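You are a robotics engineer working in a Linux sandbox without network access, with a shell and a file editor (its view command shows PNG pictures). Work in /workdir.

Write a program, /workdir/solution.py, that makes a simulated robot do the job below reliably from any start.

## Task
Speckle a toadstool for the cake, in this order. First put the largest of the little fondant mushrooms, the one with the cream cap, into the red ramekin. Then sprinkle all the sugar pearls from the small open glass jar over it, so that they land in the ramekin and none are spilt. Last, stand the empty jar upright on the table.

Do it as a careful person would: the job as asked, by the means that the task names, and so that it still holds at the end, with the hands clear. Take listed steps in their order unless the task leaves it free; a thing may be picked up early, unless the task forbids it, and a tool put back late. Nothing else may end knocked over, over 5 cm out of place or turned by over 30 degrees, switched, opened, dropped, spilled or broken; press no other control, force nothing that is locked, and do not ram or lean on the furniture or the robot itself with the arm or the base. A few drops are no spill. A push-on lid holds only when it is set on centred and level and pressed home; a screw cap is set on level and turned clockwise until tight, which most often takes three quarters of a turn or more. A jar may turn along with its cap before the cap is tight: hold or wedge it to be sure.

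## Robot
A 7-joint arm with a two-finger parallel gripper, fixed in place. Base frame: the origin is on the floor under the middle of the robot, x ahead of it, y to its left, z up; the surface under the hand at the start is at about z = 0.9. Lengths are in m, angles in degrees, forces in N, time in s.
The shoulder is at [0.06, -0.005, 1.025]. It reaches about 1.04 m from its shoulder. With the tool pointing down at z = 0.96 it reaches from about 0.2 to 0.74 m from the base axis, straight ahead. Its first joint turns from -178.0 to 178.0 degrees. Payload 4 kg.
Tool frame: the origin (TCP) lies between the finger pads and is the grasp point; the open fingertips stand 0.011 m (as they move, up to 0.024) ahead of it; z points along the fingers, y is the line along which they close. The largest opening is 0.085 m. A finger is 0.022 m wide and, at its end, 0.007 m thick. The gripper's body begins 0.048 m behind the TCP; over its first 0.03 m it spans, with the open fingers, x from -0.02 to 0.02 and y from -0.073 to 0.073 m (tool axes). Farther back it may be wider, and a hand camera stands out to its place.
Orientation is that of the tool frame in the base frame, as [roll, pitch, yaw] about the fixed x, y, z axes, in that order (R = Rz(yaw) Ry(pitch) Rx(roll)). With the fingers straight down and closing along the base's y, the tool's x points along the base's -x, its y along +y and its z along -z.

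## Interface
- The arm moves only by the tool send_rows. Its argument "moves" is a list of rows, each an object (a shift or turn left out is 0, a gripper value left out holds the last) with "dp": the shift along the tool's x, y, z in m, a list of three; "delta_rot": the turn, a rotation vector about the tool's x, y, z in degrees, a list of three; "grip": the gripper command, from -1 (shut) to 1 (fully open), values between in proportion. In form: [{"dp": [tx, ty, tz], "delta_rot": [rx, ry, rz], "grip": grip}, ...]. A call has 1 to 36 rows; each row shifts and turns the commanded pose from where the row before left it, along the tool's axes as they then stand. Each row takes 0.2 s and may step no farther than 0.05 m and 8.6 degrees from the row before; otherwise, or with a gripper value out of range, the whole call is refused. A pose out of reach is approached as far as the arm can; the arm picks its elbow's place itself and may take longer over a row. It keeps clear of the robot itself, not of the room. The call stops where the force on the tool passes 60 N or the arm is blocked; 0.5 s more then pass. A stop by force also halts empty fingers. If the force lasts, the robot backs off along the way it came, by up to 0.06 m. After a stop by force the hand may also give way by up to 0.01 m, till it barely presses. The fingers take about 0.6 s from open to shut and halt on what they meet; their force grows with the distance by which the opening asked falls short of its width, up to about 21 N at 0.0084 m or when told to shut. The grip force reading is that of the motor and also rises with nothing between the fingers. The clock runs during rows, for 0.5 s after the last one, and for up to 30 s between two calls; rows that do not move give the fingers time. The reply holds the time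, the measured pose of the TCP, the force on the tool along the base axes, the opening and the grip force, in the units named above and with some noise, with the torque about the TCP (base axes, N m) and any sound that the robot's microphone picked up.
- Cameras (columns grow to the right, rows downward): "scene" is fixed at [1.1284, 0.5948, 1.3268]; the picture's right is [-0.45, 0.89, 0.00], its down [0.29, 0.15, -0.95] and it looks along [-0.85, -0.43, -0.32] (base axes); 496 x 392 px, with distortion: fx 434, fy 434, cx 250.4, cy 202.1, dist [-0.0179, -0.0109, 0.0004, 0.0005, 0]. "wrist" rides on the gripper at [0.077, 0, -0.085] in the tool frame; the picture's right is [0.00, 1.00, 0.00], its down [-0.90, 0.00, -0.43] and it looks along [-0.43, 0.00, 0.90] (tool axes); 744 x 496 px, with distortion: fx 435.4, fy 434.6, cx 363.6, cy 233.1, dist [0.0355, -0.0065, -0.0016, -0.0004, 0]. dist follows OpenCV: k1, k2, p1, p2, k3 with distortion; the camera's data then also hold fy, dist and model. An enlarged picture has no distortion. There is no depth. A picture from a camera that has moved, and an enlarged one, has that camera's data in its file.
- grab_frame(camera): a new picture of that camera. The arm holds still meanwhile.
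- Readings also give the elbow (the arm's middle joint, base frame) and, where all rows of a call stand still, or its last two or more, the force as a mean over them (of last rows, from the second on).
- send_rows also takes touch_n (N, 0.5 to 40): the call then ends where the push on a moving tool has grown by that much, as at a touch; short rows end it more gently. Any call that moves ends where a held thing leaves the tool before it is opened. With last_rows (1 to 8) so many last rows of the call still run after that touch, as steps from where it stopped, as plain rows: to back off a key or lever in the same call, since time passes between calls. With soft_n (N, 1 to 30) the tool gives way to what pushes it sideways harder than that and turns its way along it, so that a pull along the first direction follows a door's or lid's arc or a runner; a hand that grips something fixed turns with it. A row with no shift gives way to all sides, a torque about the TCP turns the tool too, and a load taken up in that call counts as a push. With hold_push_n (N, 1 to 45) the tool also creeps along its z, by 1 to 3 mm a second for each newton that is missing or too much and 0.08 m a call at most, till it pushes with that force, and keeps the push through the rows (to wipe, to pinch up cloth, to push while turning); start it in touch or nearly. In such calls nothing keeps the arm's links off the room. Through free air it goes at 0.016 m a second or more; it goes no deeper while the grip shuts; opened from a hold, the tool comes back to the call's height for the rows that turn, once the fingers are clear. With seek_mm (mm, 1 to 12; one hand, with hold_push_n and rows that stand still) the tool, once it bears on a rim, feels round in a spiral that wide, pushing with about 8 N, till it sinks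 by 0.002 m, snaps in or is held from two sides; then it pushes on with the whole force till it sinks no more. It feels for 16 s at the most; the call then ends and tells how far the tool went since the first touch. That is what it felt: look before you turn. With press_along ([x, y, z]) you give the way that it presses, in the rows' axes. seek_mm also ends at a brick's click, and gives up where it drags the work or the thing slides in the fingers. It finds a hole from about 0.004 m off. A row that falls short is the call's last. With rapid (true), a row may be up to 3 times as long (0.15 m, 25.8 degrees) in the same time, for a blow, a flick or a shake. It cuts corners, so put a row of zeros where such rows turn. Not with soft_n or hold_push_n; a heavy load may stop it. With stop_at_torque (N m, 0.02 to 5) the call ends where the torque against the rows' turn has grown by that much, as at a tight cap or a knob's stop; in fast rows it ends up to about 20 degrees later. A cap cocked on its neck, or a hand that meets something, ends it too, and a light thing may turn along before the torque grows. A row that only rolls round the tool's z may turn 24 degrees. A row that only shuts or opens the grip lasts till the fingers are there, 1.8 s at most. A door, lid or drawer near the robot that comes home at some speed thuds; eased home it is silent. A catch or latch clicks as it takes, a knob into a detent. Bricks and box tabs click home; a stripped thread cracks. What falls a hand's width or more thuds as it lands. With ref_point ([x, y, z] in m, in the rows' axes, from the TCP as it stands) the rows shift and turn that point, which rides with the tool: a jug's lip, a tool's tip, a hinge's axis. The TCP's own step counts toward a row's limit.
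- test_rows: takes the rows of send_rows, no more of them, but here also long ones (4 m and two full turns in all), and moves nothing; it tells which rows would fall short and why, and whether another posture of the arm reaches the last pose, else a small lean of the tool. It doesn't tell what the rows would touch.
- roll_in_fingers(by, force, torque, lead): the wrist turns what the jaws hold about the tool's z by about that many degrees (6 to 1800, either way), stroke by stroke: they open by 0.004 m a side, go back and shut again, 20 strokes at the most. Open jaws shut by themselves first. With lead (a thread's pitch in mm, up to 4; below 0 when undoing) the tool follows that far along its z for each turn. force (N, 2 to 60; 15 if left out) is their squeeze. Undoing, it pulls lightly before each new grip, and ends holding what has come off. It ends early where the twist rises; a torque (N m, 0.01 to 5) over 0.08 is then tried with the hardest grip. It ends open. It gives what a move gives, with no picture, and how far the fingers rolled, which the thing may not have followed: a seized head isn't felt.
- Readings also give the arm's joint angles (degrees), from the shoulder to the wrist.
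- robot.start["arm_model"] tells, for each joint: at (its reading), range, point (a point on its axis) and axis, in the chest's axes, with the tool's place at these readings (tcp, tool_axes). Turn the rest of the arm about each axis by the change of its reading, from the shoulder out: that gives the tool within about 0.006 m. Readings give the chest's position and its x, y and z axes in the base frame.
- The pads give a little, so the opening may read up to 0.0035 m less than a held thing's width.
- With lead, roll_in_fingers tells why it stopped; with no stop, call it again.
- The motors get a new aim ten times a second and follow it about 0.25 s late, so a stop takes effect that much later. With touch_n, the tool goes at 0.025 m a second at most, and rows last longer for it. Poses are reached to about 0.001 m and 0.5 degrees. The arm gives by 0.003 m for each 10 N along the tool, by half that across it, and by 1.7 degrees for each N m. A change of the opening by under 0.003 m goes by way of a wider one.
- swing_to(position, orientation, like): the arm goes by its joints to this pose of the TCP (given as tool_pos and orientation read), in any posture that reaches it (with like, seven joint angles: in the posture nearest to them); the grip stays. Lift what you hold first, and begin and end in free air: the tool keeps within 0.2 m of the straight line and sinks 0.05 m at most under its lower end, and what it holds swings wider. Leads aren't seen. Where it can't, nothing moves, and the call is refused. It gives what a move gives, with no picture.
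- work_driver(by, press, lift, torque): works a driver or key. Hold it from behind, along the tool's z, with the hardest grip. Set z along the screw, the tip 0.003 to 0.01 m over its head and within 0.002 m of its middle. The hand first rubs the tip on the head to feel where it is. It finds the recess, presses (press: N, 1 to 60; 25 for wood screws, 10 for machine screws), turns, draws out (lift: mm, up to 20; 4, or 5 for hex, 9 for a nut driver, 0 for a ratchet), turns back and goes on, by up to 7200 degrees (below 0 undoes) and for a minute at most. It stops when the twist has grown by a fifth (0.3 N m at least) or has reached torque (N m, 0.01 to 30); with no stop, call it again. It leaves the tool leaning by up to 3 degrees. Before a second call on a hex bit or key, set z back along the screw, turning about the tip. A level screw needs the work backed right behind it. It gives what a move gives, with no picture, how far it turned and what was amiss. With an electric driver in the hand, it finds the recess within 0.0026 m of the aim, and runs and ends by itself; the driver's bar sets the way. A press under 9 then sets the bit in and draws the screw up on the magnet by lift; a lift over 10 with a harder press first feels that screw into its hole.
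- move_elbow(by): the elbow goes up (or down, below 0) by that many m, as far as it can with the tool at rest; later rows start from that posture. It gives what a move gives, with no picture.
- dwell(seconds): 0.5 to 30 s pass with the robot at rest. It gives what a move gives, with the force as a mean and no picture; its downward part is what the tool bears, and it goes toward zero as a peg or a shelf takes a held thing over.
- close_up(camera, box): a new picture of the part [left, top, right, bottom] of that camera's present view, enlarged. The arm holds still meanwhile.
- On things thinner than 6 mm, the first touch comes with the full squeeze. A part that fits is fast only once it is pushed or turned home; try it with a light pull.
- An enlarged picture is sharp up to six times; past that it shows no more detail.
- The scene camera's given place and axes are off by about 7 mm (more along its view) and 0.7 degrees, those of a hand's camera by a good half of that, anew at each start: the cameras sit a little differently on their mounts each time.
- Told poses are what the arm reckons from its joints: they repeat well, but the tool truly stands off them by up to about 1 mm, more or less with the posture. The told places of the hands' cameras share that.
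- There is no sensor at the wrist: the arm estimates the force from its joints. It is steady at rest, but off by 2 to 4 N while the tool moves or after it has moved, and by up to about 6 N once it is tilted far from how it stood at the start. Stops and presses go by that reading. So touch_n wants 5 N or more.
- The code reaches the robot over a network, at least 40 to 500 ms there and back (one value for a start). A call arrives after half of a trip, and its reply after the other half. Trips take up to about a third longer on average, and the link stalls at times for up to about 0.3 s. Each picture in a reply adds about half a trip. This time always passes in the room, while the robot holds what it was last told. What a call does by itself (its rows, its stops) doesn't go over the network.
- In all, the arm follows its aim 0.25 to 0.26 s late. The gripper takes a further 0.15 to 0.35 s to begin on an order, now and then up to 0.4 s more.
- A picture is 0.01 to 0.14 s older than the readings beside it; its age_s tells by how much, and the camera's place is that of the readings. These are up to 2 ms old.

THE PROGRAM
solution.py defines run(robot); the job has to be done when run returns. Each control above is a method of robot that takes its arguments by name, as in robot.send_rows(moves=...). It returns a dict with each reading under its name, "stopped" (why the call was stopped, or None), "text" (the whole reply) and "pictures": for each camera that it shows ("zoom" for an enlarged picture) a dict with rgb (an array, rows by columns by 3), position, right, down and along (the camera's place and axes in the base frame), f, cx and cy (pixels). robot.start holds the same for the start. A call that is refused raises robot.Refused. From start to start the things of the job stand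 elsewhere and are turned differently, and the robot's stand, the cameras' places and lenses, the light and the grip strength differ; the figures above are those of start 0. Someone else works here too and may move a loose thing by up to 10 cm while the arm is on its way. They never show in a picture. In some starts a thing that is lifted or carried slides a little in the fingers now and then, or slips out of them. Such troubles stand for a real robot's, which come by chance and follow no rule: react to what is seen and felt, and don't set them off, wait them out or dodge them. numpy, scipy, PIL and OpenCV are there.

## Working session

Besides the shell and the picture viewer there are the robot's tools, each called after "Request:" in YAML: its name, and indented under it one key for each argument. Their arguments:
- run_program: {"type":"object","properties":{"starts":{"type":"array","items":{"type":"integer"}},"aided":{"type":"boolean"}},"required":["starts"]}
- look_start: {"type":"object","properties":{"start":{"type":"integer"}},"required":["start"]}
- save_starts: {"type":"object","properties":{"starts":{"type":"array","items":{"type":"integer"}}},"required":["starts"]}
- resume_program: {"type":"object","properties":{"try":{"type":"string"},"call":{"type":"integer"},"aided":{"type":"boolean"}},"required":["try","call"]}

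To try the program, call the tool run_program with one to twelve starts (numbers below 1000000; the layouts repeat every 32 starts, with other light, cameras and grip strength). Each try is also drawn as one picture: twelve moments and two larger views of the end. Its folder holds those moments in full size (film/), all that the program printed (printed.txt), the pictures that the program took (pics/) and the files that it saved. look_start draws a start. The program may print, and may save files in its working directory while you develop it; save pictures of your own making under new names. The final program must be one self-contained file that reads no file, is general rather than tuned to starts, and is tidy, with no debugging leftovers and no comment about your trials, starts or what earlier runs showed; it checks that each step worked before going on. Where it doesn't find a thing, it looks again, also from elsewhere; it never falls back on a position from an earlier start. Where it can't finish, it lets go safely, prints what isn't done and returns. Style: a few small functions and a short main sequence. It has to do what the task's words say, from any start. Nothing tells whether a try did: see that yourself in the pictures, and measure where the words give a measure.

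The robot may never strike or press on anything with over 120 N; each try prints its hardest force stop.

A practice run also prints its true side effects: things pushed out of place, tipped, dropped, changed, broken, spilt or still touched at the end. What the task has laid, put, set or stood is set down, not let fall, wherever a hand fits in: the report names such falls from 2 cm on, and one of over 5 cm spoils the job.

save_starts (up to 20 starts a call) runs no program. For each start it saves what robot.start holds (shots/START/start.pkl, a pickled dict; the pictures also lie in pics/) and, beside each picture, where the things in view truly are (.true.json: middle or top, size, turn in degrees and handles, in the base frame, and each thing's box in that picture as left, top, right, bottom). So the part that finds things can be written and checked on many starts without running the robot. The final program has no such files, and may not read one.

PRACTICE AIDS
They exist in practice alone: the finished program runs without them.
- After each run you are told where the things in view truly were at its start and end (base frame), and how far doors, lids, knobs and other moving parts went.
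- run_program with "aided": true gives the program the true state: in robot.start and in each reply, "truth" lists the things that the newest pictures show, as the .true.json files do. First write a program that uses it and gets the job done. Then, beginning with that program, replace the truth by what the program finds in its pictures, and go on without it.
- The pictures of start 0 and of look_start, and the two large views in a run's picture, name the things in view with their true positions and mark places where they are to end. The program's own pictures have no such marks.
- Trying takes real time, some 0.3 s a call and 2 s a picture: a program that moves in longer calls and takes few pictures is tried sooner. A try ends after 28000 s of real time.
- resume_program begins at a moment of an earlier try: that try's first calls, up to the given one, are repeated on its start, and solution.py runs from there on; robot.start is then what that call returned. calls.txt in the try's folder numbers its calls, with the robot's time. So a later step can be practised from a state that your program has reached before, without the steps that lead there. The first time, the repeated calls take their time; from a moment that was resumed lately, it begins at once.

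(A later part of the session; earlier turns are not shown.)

```bash
cd /workdir; cat > tab.py <<'E'
import pickle, json, numpy as np,sys
for i in range(32):
    s=pickle.load(open(f'shots/{i}/start.pkl','rb'))
    t=json.load(open(f'shots/{i}/pics/000_scene.true.json'))['things']
    p=s['pictures']
    print(i,s['tool_pos'],s['orientation'],s['joint angles'],'cam',p['scene']['position'],p['scene']['f'],p['scene']['rgb'].shape,p['wrist']['f'],p['wrist']['rgb'].shape, s['chest position'])
    for x in t:
        if any(k in x['name'] for k in ('mushroom','ramekin','jar','table')): print('    ',x['name'],x.get('centre',x.get('top')),x['size'],x['yaw'],x.get('tilt'),x.get('foot_top_z'),x.get('box'))
E
python3 tab.py
```

```text
0 [0.3674, -0.0804, 1.1971] [180.0, 0.0, 180.0] [1.6, 0.8, 17.0, 78.0, -0.3, 101.2, -164.7] cam [1.1284 0.5948 1.3268] 434.0 (392, 496, 3) 435.4 (496, 744, 3) [-0.0, 0.0, 1.0247]
     fondant mushroom [0.506, 0.098, 0.913] [0.035, 0.029, 0.028] -150.0 8 [0.896, 0.93] [153, 265, 169, 280]
     ramekin [0.572, 0.466, 0.923] [0.09, 0.088, 0.046] 166.0 0 [0.9, 0.946] [303, 303, 364, 363]
     open jar of sugar pearls [0.298, 0.066, 0.942] [0.06, 0.058, 0.085] 45.0 0 [0.9, 0.985] [190, 200, 215, 241]
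     work table [0.509, 0.467, 0.9] [1.2, 0.92] 135.0 None None None
     fondant mushroom [0.592, 0.025, 0.91] [0.029, 0.023, 0.022] -21.0 8 [0.897, 0.924] [96, 276, 112, 290]
     fondant mushroom [0.545, 0.085, 0.907] [0.021, 0.016, 0.015] 155.0 7 [0.898, 0.916] [139, 277, 150, 285]
     fondant mushroom [0.56, 0.118, 0.908] [0.027, 0.018, 0.017] -39.0 7 [0.898, 0.918] [147, 281, 161, 292]
1 [0.2488, 0.2817, 1.1969] [-180.0, -0.1, -180.0] [62.2, 4.1, 7.1, 74.6, -0.6, 101.4, 124.7] cam [ 1.0011 -0.4037  1.4245] 481.0 (392, 496, 3) 435.4 (496, 744, 3) [0.0, 0.0001, 1.0249]
     fondant mushroom [0.577, 0.027, 0.913] [0.035, 0.029, 0.028] -150.0 8 [0.896, 0.93] [258, 325, 281, 344]
     ramekin [0.681, 0.269, 0.923] [0.09, 0.088, 0.046] -39.0 0 [0.9, 0.946] [385, 271, 442, 321]
     open jar of sugar pearls [0.361, -0.003, 0.942] [0.06, 0.058, 0.085] 23.0 0 [0.9, 0.985] [155, 241, 190, 297]
     work table [0.58, 0.396, 0.9] [1.2, 0.92] 135.0 None None None
2 [0.4315, 0.1597, 1.1972] [-180.0, 0.0, -179.9] [2.2, 15.9, -31.6, 62.3, 8.5, 103.8, 149.3] cam [-0.3271  0.531   1.4549] 474.4 (392, 496, 3) 435.4 (496, 744, 3) [-0.0002, 0.0001, 1.0246]
     fondant mushroom [0.506, 0.027, 0.913] [0.035, 0.029, 0.028] -150.0 8 [0.896, 0.93] [228, 274, 244, 287]
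     ramekin [0.628, 0.313, 0.923] [0.09, 0.088, 0.046] 17.0 0 [0.9, 0.946] [75, 269, 119, 307]
     open jar of sugar pearls [0.315, -0.007, 0.942] [0.06, 0.058, 0.085] 150.0 0 [0.9, 0.985] [285, 277, 315, 327]
     work table [0.509, 0.396, 0.9] [1.2, 0.92] 135.0 None None None
     fondant mushroom [0.56, 0.047, 0.908] [0.027, 0.018, 0.017] -39.0 7 [0.898, 0.918] [213, 273, 221, 281]
     fondant mushroom [0.545, 0.014, 0.907] [0.021, 0.016, 0.015] 155.0 7 [0.898, 0.916] [228, 271, 235, 276]
3 [0.2465, 0.2838, 1.1965] [-179.9, -0.1, 180.0] [58.9, 4.3, 2.7, 74.4, -0.2, 101.4, 123.8] cam [1.2378 0.1946 1.4681] 474.0 (392, 496, 3) 435.4 (496, 744, 3) [0.0, -0.0002, 1.0247]
     fondant mushroom [0.506, 0.027, 0.913] [0.035, 0.029, 0.028] -150.0 8 [0.896, 0.93] [137, 270, 153, 286]
     ramekin [0.697, 0.389, 0.923] [0.09, 0.088, 0.046] -40.0 0 [0.9, 0.946] [326, 311, 386, 372]
     open jar of sugar pearls [0.269, 0.033, 0.942] [0.06, 0.058, 0.085] -151.0 0 [0.9, 0.985] [147, 181, 174, 224]
     work table [0.509, 0.396, 0.9] [1.2, 0.92] 135.0 None None None
     unpainted meringue mushroom cap [0.297, 0.37, 0.91] [0.04, 0.041, 0.012] 137.0 0 [0.904, 0.916] [297, 214, 315, 225]
4 [0.3611, -0.1052, 1.197] [-180.0, 0.0, 180.0] [-2.5, 1.0, 17.6, 77.8, -0.3, 101.2, -160.0] cam [ 0.6561 -0.6326  1.3599] 524.2 (392, 496, 3) 435.4 (496, 744, 3) [-0.0, 0.0, 1.0246]
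     fondant mushroom [0.542, 0.062, 0.913] [0.035, 0.029, 0.028] -150.0 8 [0.896, 0.93] [281, 326, 303, 345]
     ramekin [0.6, 0.369, 0.923] [0.09, 0.088, 0.046] 98.0 0 [0.9, 0.946] [324, 237, 369, 274]
     open jar of sugar pearls [0.276, 0.073, 0.942] [0.06, 0.058, 0.085] -54.0 0 [0.9, 0.985] [115, 266, 154, 327]
     work table [0.544, 0.431, 0.9] [1.2, 0.92] 135.0 None None None
     fondant mushroom [0.58, 0.049, 0.907] [0.021, 0.016, 0.015] 155.0 7 [0.898, 0.916] [309, 343, 322, 353]
     fondant mushroom [0.628, -0.01, 0.91] [0.029, 0.023, 0.022] -21.0 8 [0.897, 0.924] [332, 364, 354, 383]
     fondant mushroom [0.595, 0.083, 0.908] [0.027, 0.018, 0.017] -39.0 7 [0.898, 0.918] [319, 328, 335, 344]
5 [0.3591, -0.1126, 1.2389] [179.9, 0.1, 180.0] [20.8, 2.6, 45.4, 68.9, -2.0, 109.2, -156.1] cam [ 0.9445 -0.5162  1.3453] 468.2 (392, 496, 3) 435.4 (496, 744, 3) [0.0, 0.0001, 1.0249]
     fondant mushroom [0.506, -0.044, 0.913] [0.035, 0.029, 0.028] -150.0 8 [0.896, 0.93] [239, 338, 261, 356]
     ramekin [0.605, 0.324, 0.923] [0.09, 0.088, 0.046] -135.0 0 [0.9, 0.946] [389, 264, 437, 304]
     open jar of sugar pearls [0.32, -0.069, 0.942] [0.06, 0.058, 0.085] 93.0 0 [0.9, 0.985] [147, 268, 181, 325]
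     work table [0.509, 0.325, 0.9] [1.2, 0.92] 135.0 None None None
     fondant mushroom [0.545, -0.057, 0.907] [0.021, 0.016, 0.015] 155.0 7 [0.898, 0.916] [259, 361, 269, 371]
     fondant mushroom [0.56, -0.024, 0.908] [0.027, 0.018, 0.017] -39.0 7 [0.898, 0.918] [277, 350, 288, 367]
     fondant mushroom [0.592, -0.116, 0.91] [0.029, 0.023, 0.022] -21.0 8 [0.897, 0.924] [249, 386, 266, 408]
6 [0.3636, -0.0982, 1.1976] [-179.9, 0.2, 179.9] [0.6, 0.8, 19.3, 77.9, -0.3, 101.1, -161.5] cam [0.171  0.7921 1.4326] 514.0 (392, 496, 3) 435.4 (496, 744, 3) [-0.0, -0.0, 1.0247]
     fondant mushroom [0.542, -0.009, 0.913] [0.035, 0.029, 0.028] -150.0 8 [0.896, 0.93] [197, 243, 214, 257]
     ramekin [0.515, 0.292, 0.923] [0.09, 0.088, 0.046] -116.0 0 [0.9, 0.946] [107, 316, 172, 382]
     open jar of sugar pearls [0.366, -0.04, 0.942] [0.06, 0.058, 0.085] 40.0 0 [0.9, 0.985] [281, 216, 313, 269]
     work table [0.544, 0.361, 0.9] [1.2, 0.92] 135.0 None None None
     fondant mushroom [0.58, -0.021, 0.907] [0.021, 0.016, 0.015] 155.0 7 [0.898, 0.916] [185, 242, 194, 251]
     fondant mushroom [0.595, 0.012, 0.908] [0.027, 0.018, 0.017] -39.0 7 [0.898, 0.918] [173, 251, 183, 259]
     fondant mushroom [0.628, -0.081, 0.91] [0.029, 0.023, 0.022] -21.0 8 [0.897, 0.924] [177, 224, 189, 235]
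7 [0.3644, -0.0916, 1.2318] [179.9, -0.1, -180.0] [7.1, 2.1, 25.9, 70.2, -1.1, 108.0, -161.5] cam [-0.1553  0.7115  1.3584] 524.2 (392, 496, 3) 435.4 (496, 744, 3) [0.0001, -0.0001, 1.025]
     fondant mushroom [0.506, 0.027, 0.913] [0.035, 0.029, 0.028] -150.0 8 [0.896, 0.93] [272, 280, 290, 294]
     ramekin [0.52, 0.341, 0.923] [0.09, 0.088, 0.046] -108.0 0 [0.9, 0.946] [108, 310, 166, 363]
     open jar of sugar pearls [0.288, 0.038, 0.942] [0.06, 0.058, 0.085] 129.0 0 [0.9, 0.985] [353, 285, 392, 347]
     work table [0.509, 0.396, 0.9] [1.2, 0.92] 135.0 None None None
     fondant mushroom [0.545, 0.014, 0.907] [0.021, 0.016, 0.015] 155.0 7 [0.898, 0.916] [267, 277, 275, 287]
     fondant mushroom [0.592, -0.045, 0.91] [0.029, 0.023, 0.022] -21.0 8 [0.897, 0.924] [272, 261, 282, 272]
     fondant mushroom [0.56, 0.047, 0.908] [0.027, 0.018, 0.017] -39.0 7 [0.898, 0.918] [250, 281, 260, 290]
8 [0.3727, 0.048, 1.2294] [-180.0, 0.0, -179.7] [113.5, -14.9, 82.0, 72.0, 15.6, 109.4, 153.9] cam [ 0.679  -0.6151  1.4614] 472.4 (392, 496, 3) 435.4 (496, 744, 3) [0.0, -0.0002, 1.0248]
     fondant mushroom [0.577, 0.027, 0.913] [0.035, 0.029, 0.028] -150.0 8 [0.896, 0.93] [330, 329, 351, 346]
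     ramekin [0.672, 0.252, 0.923] [0.09, 0.088, 0.046] 147.0 0 [0.9, 0.946] [389, 255, 437, 298]
     open jar of sugar pearls [0.421, -0.078, 0.942] [0.06, 0.058, 0.085] -48.0 0 [0.9, 0.985] [212, 308, 250, 372]
     work table [0.58, 0.396, 0.9] [1.2, 0.92] 135.0 None None None
     fondant mushroom [0.615, 0.014, 0.907] [0.021, 0.016, 0.015] 155.0 7 [0.898, 0.916] [356, 349, 368, 358]
     fondant mushroom [0.631, 0.047, 0.908] [0.027, 0.018, 0.017] -39.0 7 [0.898, 0.918] [366, 334, 380, 350]
9 [0.1217, 0.3559, 1.2287] [179.9, 0.0, -180.0] [80.1, 8.5, 0.2, 63.5, 0.0, 108.0, 100.1] cam [1.1052 0.3849 1.3733] 442.6 (392, 496, 3) 435.4 (496, 744, 3) [-0.0001, -0.0001, 1.0247]
     fondant mushroom [0.542, 0.062, 0.913] [0.035, 0.029, 0.028] -150.0 8 [0.896, 0.93] [129, 303, 148, 319]
     ramekin [0.544, 0.371, 0.923] [0.09, 0.088, 0.046] 86.0 0 [0.9, 0.946] [293, 300, 353, 361]
     open jar of sugar pearls [0.322, 0.043, 0.942] [0.06, 0.058, 0.085] 63.0 0 [0.9, 0.985] [158, 211, 189, 257]
     work table [0.544, 0.431, 0.9] [1.2, 0.92] 135.0 None None None
     yellow painted meringue mushroom cap [0.075, 0.413, 0.91] [0.042, 0.041, 0.012] 135.0 0 [0.904, 0.917] [343, 211, 361, 220]
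10 [0.4099, 0.2084, 1.1972] [179.7, -0.1, 180.0] [20.7, 14.6, -14.3, 62.2, 3.4, 103.5, 146.2] cam [ 0.7711 -0.8641  1.5419] 524.2 (392, 496, 3) 435.4 (496, 744, 3) [-0.0, 0.0001, 1.0249]
     fondant mushroom [0.506, -0.044, 0.913] [0.035, 0.029, 0.028] -150.0 8 [0.896, 0.93] [260, 322, 277, 336]
     ramekin [0.521, 0.337, 0.923] [0.09, 0.088, 0.046] -161.0 0 [0.9, 0.946] [305, 227, 340, 259]
     open jar of sugar pearls [0.514, 0.091, 0.942] [0.06, 0.058, 0.085] 134.0 0 [0.9, 0.985] [279, 260, 306, 307]
     work table [0.509, 0.325, 0.9] [1.2, 0.92] 135.0 None None None
     unpainted meringue mushroom cap [0.297, 0.299, 0.91] [0.04, 0.041, 0.012] 137.0 0 [0.904, 0.916] [229, 236, 244, 245]
     unpainted meringue mushroom cap [0.338, 0.379, 0.911] [0.051, 0.048, 0.013] 139.0 0 [0.904, 0.917] [252, 226, 270, 236]
     unpainted meringue mushroom cap [0.38, 0.403, 0.91] [0.035, 0.035, 0.012] 133.0 0 [0.904, 0.916] [271, 226, 284, 233]
     unpainted meringue mushroom cap [0.273, 0.372, 0.91] [0.041, 0.038, 0.012] 125.0 0 [0.904, 0.916] [231, 224, 245, 232]
11 [0.2498, 0.2807, 1.1972] [180.0, 0.0, 180.0] [60.6, 4.1, 5.4, 74.5, -0.4, 101.4, 124.7] cam [ 0.7736 -0.6302  1.2788] 485.3 (392, 496, 3) 435.4 (496, 744, 3) [0.0001, 0.0001, 1.0248]
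     fondant mushroom [0.506, -0.044, 0.913] [0.035, 0.029, 0.028] -150.0 8 [0.896, 0.93] [305, 347, 330, 367]
     ramekin [0.543, 0.264, 0.923] [0.09, 0.088, 0.046] 145.0 0 [0.9, 0.946] [380, 266, 429, 306]
     open jar of sugar pearls [0.246, -0.031, 0.942] [0.06, 0.058, 0.085] 9.0 0 [0.9, 0.985] [166, 266, 201, 324]
     work table [0.509, 0.325, 0.9] [1.2, 0.92] 135.0 None None None
     unpainted meringue mushroom cap [0.297, 0.299, 0.91] [0.04, 0.041, 0.012] 137.0 0 [0.904, 0.916] [289, 259, 307, 267]
     unpainted meringue mushroom cap [0.273, 0.372, 0.91] [0.041, 0.038, 0.012] 125.0 0 [0.904, 0.916] [295, 249, 311, 258]
12 [0.2327, 0.2947, 1.1971] [180.0, -0.1, 179.8] [59.7, 4.6, 0.4, 73.9, -0.1, 101.5, 120.5] cam [0.7382 0.6945 1.4081] 450.3 (392, 496, 3) 435.4 (496, 744, 3) [-0.0, -0.0001, 1.0249]
     fondant mushroom [0.471, -0.009, 0.913] [0.035, 0.029, 0.028] -150.0 8 [0.896, 0.93] [137, 257, 154, 272]
     ramekin [0.52, 0.187, 0.923] [0.09, 0.088, 0.046] 148.0 0 [0.9, 0.946] [138, 296, 199, 358]
     open jar of sugar pearls [0.296, -0.093, 0.942] [0.06, 0.058, 0.085] -56.0 0 [0.9, 0.985] [188, 185, 216, 230]
     work table [0.474, 0.361, 0.9] [1.2, 0.92] 135.0 None None None
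     unpainted meringue mushroom cap [0.262, 0.334, 0.91] [0.04, 0.041, 0.012] 137.0 0 [0.904, 0.916] [344, 310, 370, 329]
     unpainted meringue mushroom cap [0.237, 0.407, 0.91] [0.041, 0.038, 0.012] 125.0 0 [0.904, 0.916] [390, 328, 419, 349]
13 [0.4234, 0.1802, 1.1973] [180.0, 0.1, 180.0] [8.4, 15.5, -26.8, 62.2, 7.1, 103.7, 147.3] cam [1.1292 0.2341 1.4333] 514.7 (392, 496, 3) 435.4 (496, 744, 3) [-0.0002, 0.0, 1.0249]
     fondant mushroom [0.542, 0.062, 0.913] [0.035, 0.029, 0.028] -150.0 8 [0.896, 0.93] [124, 354, 144, 373]
     ramekin [0.496, 0.331, 0.923] [0.09, 0.088, 0.046] 126.0 0 [0.9, 0.946] [286, 303, 347, 365]
     open jar of sugar pearls [0.317, 0.06, 0.942] [0.06, 0.058, 0.085] 132.0 0 [0.9, 0.985] [137, 233, 172, 288]
     work table [0.544, 0.431, 0.9] [1.2, 0.92] 135.0 None None None
     fondant mushroom [0.595, 0.083, 0.908] [0.027, 0.018, 0.017] -39.0 7 [0.898, 0.918] [130, 381, 150, 401]
     fondant mushroom [0.58, 0.049, 0.907] [0.021, 0.016, 0.015] 155.0 7 [0.898, 0.916] [110, 379, 125, 391]
14 [0.424, 0.1788, 1.1976] [180.0, 0.1, 179.9] [8.1, 15.5, -26.9, 62.2, 7.2, 103.7, 147.5] cam [ 0.8013 -0.6225  1.3673] 455.4 (392, 496, 3) 435.4 (496, 744, 3) [-0.0, -0.0001, 1.0248]
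     fondant mushroom [0.506, -0.044, 0.913] [0.035, 0.029, 0.028] -150.0 8 [0.896, 0.93] [290, 321, 312, 339]
     ramekin [0.614, 0.201, 0.923] [0.09, 0.088, 0.046] -39.0 0 [0.9, 0.946] [385, 259, 436, 302]
     open jar of sugar pearls [0.403, -0.197, 0.942] [0.06, 0.058, 0.085] 36.0 0 [0.9, 0.985] [170, 307, 212, 377]
     work table [0.509, 0.325, 0.9] [1.2, 0.92] 135.0 None None None
     unpainted meringue mushroom cap [0.297, 0.299, 0.91] [0.04, 0.041, 0.012] 137.0 0 [0.904, 0.916] [283, 231, 299, 238]
     unpainted meringue mushroom cap [0.338, 0.379, 0.911] [0.051, 0.048, 0.013] 139.0 0 [0.904, 0.917] [310, 223, 329, 234]
     unpainted meringue mushroom cap [0.38, 0.403, 0.91] [0.035, 0.035, 0.012] 133.0 0 [0.904, 0.916] [331, 225, 346, 233]
15 [0.3641, -0.0956, 1.1969] [180.0, 0.0, -180.0] [0.9, 0.9, 19.1, 77.9, -0.3, 101.2, -161.8] cam [0.6923 0.9232 1.3385] 469.5 (392, 496, 3) 435.4 (496, 744, 3) [-0.0001, -0.0002, 1.0249]
     fondant mushroom [0.577, 0.027, 0.913] [0.035, 0.029, 0.028] -150.0 8 [0.896, 0.93] [174, 254, 190, 269]
     ramekin [0.653, 0.372, 0.923] [0.09, 0.088, 0.046] 56.0 0 [0.9, 0.946] [127, 333, 195, 401]
     open jar of sugar pearls [0.329, 0.023, 0.942] [0.06, 0.058, 0.085] 138.0 0 [0.9, 0.985] [281, 213, 308, 258]
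     work table [0.58, 0.396, 0.9] [1.2, 0.92] 135.0 None None None
     fondant mushroom [0.615, 0.014, 0.907] [0.021, 0.016, 0.015] 155.0 7 [0.898, 0.916] [158, 259, 169, 266]
     fondant mushroom [0.663, -0.045, 0.91] [0.029, 0.023, 0.022] -21.0 8 [0.897, 0.924] [134, 247, 146, 257]
     fondant mushroom [0.631, 0.047, 0.908] [0.027, 0.018, 0.017] -39.0 7 [0.898, 0.918] [152, 266, 164, 275]
16 [0.3595, 0.2868, 1.197] [180.0, 0.0, -180.0] [44.6, 15.0, 1.6, 61.1, -0.4, 103.9, 136.9] cam [ 0.8025 -0.5957  1.2794] 496.7 (392, 496, 3) 435.4 (496, 744, 3) [-0.0001, 0.0001, 1.0246]
     fondant mushroom [0.577, 0.027, 0.913] [0.035, 0.029, 0.028] -150.0 8 [0.896, 0.93] [318, 352, 343, 372]
     ramekin [0.6, 0.344, 0.923] [0.09, 0.088, 0.046] 62.0 0 [0.9, 0.946] [378, 268, 427, 307]
     open jar of sugar pearls [0.383, 0.003, 0.942] [0.06, 0.058, 0.085] -113.0 0 [0.9, 0.985] [191, 287, 230, 351]
     work table [0.58, 0.396, 0.9] [1.2, 0.92] 135.0 None None None
     unpainted meringue mushroom cap [0.368, 0.37, 0.91] [0.04, 0.041, 0.012] 137.0 0 [0.904, 0.916] [290, 265, 308, 272]
17 [0.3698, 0.0667, 1.1969] [180.0, 0.0, 180.0] [112.6, -15.5, 78.6, 79.2, 15.6, 103.4, 149.4] cam [ 0.3369 -0.6993  1.2586] 524.2 (392, 496, 3) 435.4 (496, 744, 3) [0.0, 0.0001, 1.0249]
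     fondant mushroom [0.506, 0.027, 0.913] [0.035, 0.029, 0.028] -150.0 8 [0.896, 0.93] [381, 347, 406, 368]
     ramekin [0.569, 0.282, 0.923] [0.09, 0.088, 0.046] -62.0 0 [0.9, 0.946] [374, 276, 422, 313]
     open jar of sugar pearls [0.33, -0.013, 0.942] [0.06, 0.058, 0.085] -68.0 0 [0.9, 0.985] [252, 313, 296, 387]
     work table [0.509, 0.396, 0.9] [1.2, 0.92] 135.0 None None None
     fondant mushroom [0.56, 0.047, 0.908] [0.027, 0.018, 0.017] -39.0 7 [0.898, 0.918] [416, 348, 435, 363]
     fondant mushroom [0.545, 0.014, 0.907] [0.021, 0.016, 0.015] 155.0 7 [0.898, 0.916] [414, 361, 430, 372]
18 [0.3941, 0.237, 1.2199] [180.0, 0.0, 180.0] [30.7, 15.6, -7.0, 56.1, 2.0, 108.4, 143.2] cam [ 0.6906 -0.6571  1.2843] 435.5 (392, 496, 3) 435.4 (496, 744, 3) [-0.0001, -0.0001, 1.0248]
     fondant mushroom [0.542, 0.062, 0.913] [0.035, 0.029, 0.028] -150.0 8 [0.896, 0.93] [302, 310, 322, 326]
     ramekin [0.698, 0.358, 0.923] [0.09, 0.088, 0.046] -173.0 0 [0.9, 0.946] [387, 254, 428, 286]
     open jar of sugar pearls [0.332, 0.03, 0.942] [0.06, 0.058, 0.085] -162.0 0 [0.9, 0.985] [185, 268, 217, 321]
     work table [0.544, 0.431, 0.9] [1.2, 0.92] 135.0 None None None
     unpainted meringue mushroom cap [0.333, 0.405, 0.91] [0.04, 0.041, 0.012] 137.0 0 [0.904, 0.916] [257, 249, 272, 254]
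19 [0.2792, 0.2522, 1.2627] [-180.0, 0.0, -180.0] [49.7, 6.5, 1.1, 59.2, -0.1, 114.3, 131.4] cam [1.1758 0.3042 1.3084] 450.6 (392, 496, 3) 435.4 (496, 744, 3) [-0.0001, -0.0, 1.025]
     fondant mushroom [0.542, 0.062, 0.913] [0.035, 0.029, 0.028] -150.0 8 [0.896, 0.93] [127, 319, 147, 338]
     ramekin [0.576, 0.342, 0.923] [0.09, 0.088, 0.046] 78.0 0 [0.9, 0.946] [282, 311, 343, 371]
     open jar of sugar pearls [0.346, 0.016, 0.942] [0.06, 0.058, 0.085] -21.0 0 [0.9, 0.985] [127, 236, 159, 286]
     work table [0.544, 0.431, 0.9] [1.2, 0.92] 135.0 None None None
20 [0.3514, -0.1365, 1.2376] [180.0, 0.1, 179.8] [-1.4, 2.8, 26.2, 68.5, -1.3, 108.9, -153.0] cam [0.7518 0.825  1.2799] 427.5 (392, 496, 3) 435.4 (496, 744, 3) [0.0001, 0.0, 1.0247]
     fondant mushroom [0.577, 0.027, 0.913] [0.035, 0.029, 0.028] -150.0 8 [0.896, 0.93] [155, 276, 172, 292]
     ramekin [0.536, 0.341, 0.923] [0.09, 0.088, 0.046] 17.0 0 [0.9, 0.946] [216, 325, 282, 390]
     open jar of sugar pearls [0.31, 0.04, 0.942] [0.06, 0.058, 0.085] 38.0 0 [0.9, 0.985] [271, 229, 298, 273]
     work table [0.58, 0.396, 0.9] [1.2, 0.92] 135.0 None None None
21 [0.3617, 0.1031, 1.1967] [-180.0, 0.0, 179.9] [16.3, 1.5, -2.4, 77.3, 0.0, 101.2, 161.2] cam [1.2073 0.0386 1.2875] 519.4 (392, 496, 3) 435.4 (496, 744, 3) [0.0001, 0.0001, 1.0248]
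     fondant mushroom [0.506, 0.098, 0.913] [0.035, 0.029, 0.028] -150.0 8 [0.896, 0.93] [170, 355, 192, 375]
     ramekin [0.518, 0.481, 0.923] [0.09, 0.088, 0.046] -111.0 0 [0.9, 0.946] [391, 306, 451, 356]
     open jar of sugar pearls [0.313, 0.034, 0.942] [0.06, 0.058, 0.085] 118.0 0 [0.9, 0.985] [113, 271, 149, 327]
     work table [0.509, 0.467, 0.9] [1.2, 0.92] 135.0 None None None
     fondant mushroom [0.545, 0.085, 0.907] [0.021, 0.016, 0.015] 155.0 7 [0.898, 0.916] [166, 377, 178, 388]
     fondant mushroom [0.56, 0.118, 0.908] [0.027, 0.018, 0.017] -39.0 7 [0.898, 0.918] [191, 374, 208, 392]
22 [0.3573, 0.1192, 1.1977] [179.9, 0.1, 179.9] [21.2, 1.5, -0.4, 77.1, -0.1, 101.2, 158.3] cam [ 0.3805 -0.6188  1.4834] 524.2 (392, 496, 3) 435.4 (496, 744, 3) [0.0, -0.0, 1.0247]
     fondant mushroom [0.506, 0.098, 0.913] [0.035, 0.029, 0.028] -150.0 8 [0.896, 0.93] [288, 337, 309, 356]
     ramekin [0.669, 0.424, 0.923] [0.09, 0.088, 0.046] -8.0 0 [0.9, 0.946] [327, 230, 367, 265]
     open jar of sugar pearls [0.27, 0.089, 0.942] [0.06, 0.058, 0.085] -53.0 0 [0.9, 0.985] [136, 312, 174, 373]
     work table [0.509, 0.467, 0.9] [1.2, 0.92] 135.0 None None None
     fondant mushroom [0.545, 0.085, 0.907] [0.021, 0.016, 0.015] 155.0 7 [0.898, 0.916] [316, 349, 328, 359]
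     fondant mushroom [0.56, 0.118, 0.908] [0.027, 0.018, 0.017] -39.0 7 [0.898, 0.918] [319, 333, 334, 347]
23 [0.4299, 0.1645, 1.1963] [179.9, 0.0, 179.9] [4.0, 15.8, -29.8, 62.4, 7.9, 103.7, 148.9] cam [ 0.9545 -0.4608  1.4672] 441.8 (392, 496, 3) 435.4 (496, 744, 3) [0.0, 0.0001, 1.0248]
     fondant mushroom [0.506, 0.027, 0.913] [0.035, 0.029, 0.028] -150.0 8 [0.896, 0.93] [231, 324, 250, 339]
     ramekin [0.643, 0.437, 0.923] [0.09, 0.088, 0.046] 170.0 0 [0.9, 0.946] [381, 248, 422, 285]
     open jar of sugar pearls [0.296, 0.027, 0.942] [0.06, 0.058, 0.085] -119.0 0 [0.9, 0.985] [153, 252, 182, 299]
     work table [0.509, 0.396, 0.9] [1.2, 0.92] 135.0 None None None
     fondant mushroom [0.56, 0.047, 0.908] [0.027, 0.018, 0.017] -39.0 7 [0.898, 0.918] [263, 333, 272, 348]
     fondant mushroom [0.545, 0.014, 0.907] [0.021, 0.016, 0.015] 155.0 7 [0.898, 0.916] [248, 343, 256, 351]
24 [0.375, 0.0331, 1.2379] [179.9, 0.0, 179.9] [119.5, -24.4, 72.7, 70.0, 25.8, 115.2, 143.3] cam [ 0.8324 -0.4562  1.4122] 482.3 (392, 496, 3) 435.4 (496, 744, 3) [0.0, -0.0001, 1.0248]
     fondant mushroom [0.471, -0.009, 0.913] [0.035, 0.029, 0.028] -150.0 8 [0.896, 0.93] [241, 351, 265, 371]
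     ramekin [0.472, 0.275, 0.923] [0.09, 0.088, 0.046] 167.0 0 [0.9, 0.946] [325, 255, 373, 300]
     open jar of sugar pearls [0.295, -0.023, 0.942] [0.06, 0.058, 0.085] 125.0 0 [0.9, 0.985] [147, 273, 184, 334]
     work table [0.474, 0.361, 0.9] [1.2, 0.92] 135.0 None None None
     fondant mushroom [0.525, 0.012, 0.908] [0.027, 0.018, 0.017] -39.0 7 [0.898, 0.918] [282, 362, 294, 381]
     fondant mushroom [0.509, -0.021, 0.907] [0.021, 0.016, 0.015] 155.0 7 [0.898, 0.916] [263, 376, 275, 387]
25 [0.377, -0.0092, 1.2321] [-180.0, 0.2, 179.9] [110.1, -23.3, 73.5, 71.4, 24.6, 113.4, 152.2] cam [0.4284 0.8476 1.388 ] 483.9 (392, 496, 3) 435.4 (496, 744, 3) [-0.0, 0.0002, 1.0249]
     fondant mushroom [0.542, -0.009, 0.913] [0.035, 0.029, 0.028] -150.0 8 [0.896, 0.93] [199, 244, 216, 258]
     ramekin [0.53, 0.344, 0.923] [0.09, 0.088, 0.046] -124.0 0 [0.9, 0.946] [154, 337, 222, 406]
     open jar of sugar pearls [0.561, 0.145, 0.942] [0.06, 0.058, 0.085] 54.0 0 [0.9, 0.985] [168, 250, 204, 309]
     work table [0.544, 0.361, 0.9] [1.2, 0.92] 135.0 None None None
     fondant mushroom [0.58, -0.021, 0.907] [0.021, 0.016, 0.015] 155.0 7 [0.898, 0.916] [184, 246, 194, 253]
     fondant mushroom [0.595, 0.012, 0.908] [0.027, 0.018, 0.017] -39.0 7 [0.898, 0.918] [175, 254, 187, 263]
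26 [0.2357, 0.2933, 1.2368] [179.7, -0.2, 179.6] [59.2, 6.0, 0.8, 64.8, -0.4, 109.0, 121.1] cam [ 0.5612 -0.5736  1.3436] 462.4 (392, 496, 3) 435.4 (496, 744, 3) [0.0002, -0.0001, 1.0249]
     fondant mushroom [0.542, -0.009, 0.913] [0.035, 0.029, 0.028] -150.0 8 [0.896, 0.93] [283, 345, 308, 366]
     ramekin [0.651, 0.279, 0.923] [0.09, 0.088, 0.046] -142.0 0 [0.9, 0.946] [336, 244, 383, 285]
     open jar of sugar pearls [0.528, 0.112, 0.942] [0.06, 0.058, 0.085] -53.0 0 [0.9, 0.985] [274, 265, 310, 325]
     work table [0.544, 0.361, 0.9] [1.2, 0.92] 135.0 None None None
27 [0.2213, 0.3042, 1.1972] [179.9, 0.0, -180.0] [63.9, 4.8, 2.3, 73.6, -0.2, 101.5, 118.4] cam [ 0.8773 -0.5154  1.3544] 440.8 (392, 496, 3) 435.4 (496, 744, 3) [0.0001, -0.0002, 1.025]
     fondant mushroom [0.506, 0.027, 0.913] [0.035, 0.029, 0.028] -150.0 8 [0.896, 0.93] [272, 330, 293, 347]
     ramekin [0.614, 0.38, 0.923] [0.09, 0.088, 0.046] 45.0 0 [0.9, 0.946] [397, 258, 442, 295]
     open jar of sugar pearls [0.313, -0.024, 0.942] [0.06, 0.058, 0.085] -43.0 0 [0.9, 0.985] [165, 271, 199, 326]
     work table [0.509, 0.396, 0.9] [1.2, 0.92] 135.0 None None None
     unpainted meringue mushroom cap [0.297, 0.37, 0.91] [0.04, 0.041, 0.012] 137.0 0 [0.904, 0.916] [285, 243, 301, 251]
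28 [0.3626, 0.1, 1.2188] [179.9, -0.1, 180.0] [16.1, 2.2, -2.0, 72.5, 0.0, 105.4, 161.9] cam [0.0233 0.7581 1.4625] 522.2 (392, 496, 3) 435.4 (496, 744, 3) [-0.0001, -0.0, 1.0247]
     fondant mushroom [0.511, 0.273, 0.913] [0.035, 0.029, 0.028] 75.0 8 [0.896, 0.93] [235, 337, 256, 356]
     ramekin [0.691, -0.146, 0.923] [0.09, 0.088, 0.046] 152.0 0 [0.9, 0.946] [296, 209, 335, 242]
     open jar of sugar pearls [0.703, 0.438, 0.942] [0.06, 0.058, 0.085] -91.0 0 [0.9, 0.985] [69, 296, 112, 358]
     work table [0.77, 0.01, 0.9] [1.2, 0.92] 0.0 None None None
     fondant mushroom [0.399, 0.263, 0.91] [0.029, 0.023, 0.022] -156.0 8 [0.897, 0.924] [293, 368, 312, 385]
29 [0.3643, 0.0938, 1.197] [179.9, 0.0, -179.9] [111.5, -8.7, 83.5, 79.1, 8.7, 101.7, 153.7] cam [ 0.6117 -0.6668  1.3348] 453.9 (392, 496, 3) 435.4 (496, 744, 3) [0.0001, 0.0, 1.0247]
     fondant mushroom [0.542, 0.062, 0.913] [0.035, 0.029, 0.028] -150.0 8 [0.896, 0.93] [325, 314, 345, 330]
     ramekin [0.682, 0.394, 0.923] [0.09, 0.088, 0.046] 61.0 0 [0.9, 0.946] [394, 242, 435, 275]
     open jar of sugar pearls [0.327, 0.025, 0.942] [0.06, 0.058, 0.085] -45.0 0 [0.9, 0.985] [197, 272, 230, 328]
     work table [0.544, 0.431, 0.9] [1.2, 0.92] 135.0 None None None
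     fondant mushroom [0.58, 0.049, 0.907] [0.021, 0.016, 0.015] 155.0 7 [0.898, 0.916] [350, 329, 363, 339]
     fondant mushroom [0.595, 0.083, 0.908] [0.027, 0.018, 0.017] -39.0 7 [0.898, 0.918] [358, 318, 372, 331]
30 [0.152, 0.3441, 1.2305] [180.0, 0.0, 180.0] [75.2, 7.9, 0.5, 63.9, -0.1, 108.3, 105.3] cam [0.4888 0.9412 1.4277] 524.2 (392, 496, 3) 435.4 (496, 744, 3) [-0.0, 0.0001, 1.0246]
     fondant mushroom [0.577, 0.027, 0.913] [0.035, 0.029, 0.028] -150.0 8 [0.896, 0.93] [135, 243, 153, 258]
     ramekin [0.595, 0.337, 0.923] [0.09, 0.088, 0.046] 113.0 0 [0.9, 0.946] [85, 320, 154, 388]
     open jar of sugar pearls [0.38, 0.032, 0.942] [0.06, 0.058, 0.085] 127.0 0 [0.9, 0.985] [229, 205, 261, 256]
     work table [0.58, 0.396, 0.9] [1.2, 0.92] 135.0 None None None
     yellow painted meringue mushroom cap [0.11, 0.378, 0.91] [0.042, 0.041, 0.012] 135.0 0 [0.904, 0.917] [445, 337, 476, 360]
31 [0.3636, 0.0932, 1.197] [-180.0, 0.0, 179.9] [111.1, -8.3, 83.7, 79.1, 8.4, 101.7, 154.1] cam [1.274  0.0693 1.4075] 489.8 (392, 496, 3) 435.4 (496, 744, 3) [-0.0, 0.0, 1.0247]
     fondant mushroom [0.542, -0.009, 0.913] [0.035, 0.029, 0.028] -150.0 8 [0.896, 0.93] [142, 286, 159, 302]
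     ramekin [0.713, 0.334, 0.923] [0.09, 0.088, 0.046] 151.0 0 [0.9, 0.946] [341, 299, 402, 359]
     open jar of sugar pearls [0.325, -0.006, 0.942] [0.06, 0.058, 0.085] 55.0 0 [0.9, 0.985] [136, 200, 166, 245]
     work table [0.544, 0.361, 0.9] [1.2, 0.92] 135.0 None None None
     fondant mushroom [0.595, 0.012, 0.908] [0.027, 0.018, 0.017] -39.0 7 [0.898, 0.918] [153, 304, 167, 319]
```

```bash
cd /workdir; mkdir -p v; cat > mont.py <<'E'
import pickle, numpy as np, cv2
for g in range(4):
    ims=[]
    for i in range(g*8,g*8+8):
        s=pickle.load(open(f'shots/{i}/start.pkl','rb'))
        a=s['pictures']['scene']['rgb']; b=s['pictures']['wrist']['rgb']
        a=cv2.resize(a,(430,340));b=cv2.resize(b,(510,340))
        im=np.hstack([a,b]).copy(); cv2.putText(im,str(i),(5,25),0,1,(255,255,0),2)
        ims.append(im)
    m=np.vstack([np.hstack(ims[k:k+2]) for k in range(0,8,2)])
    cv2.imwrite(f'v/m{g}.png',m[...,::-1])
E
python3 mont.py
```

```text
(no output)
```

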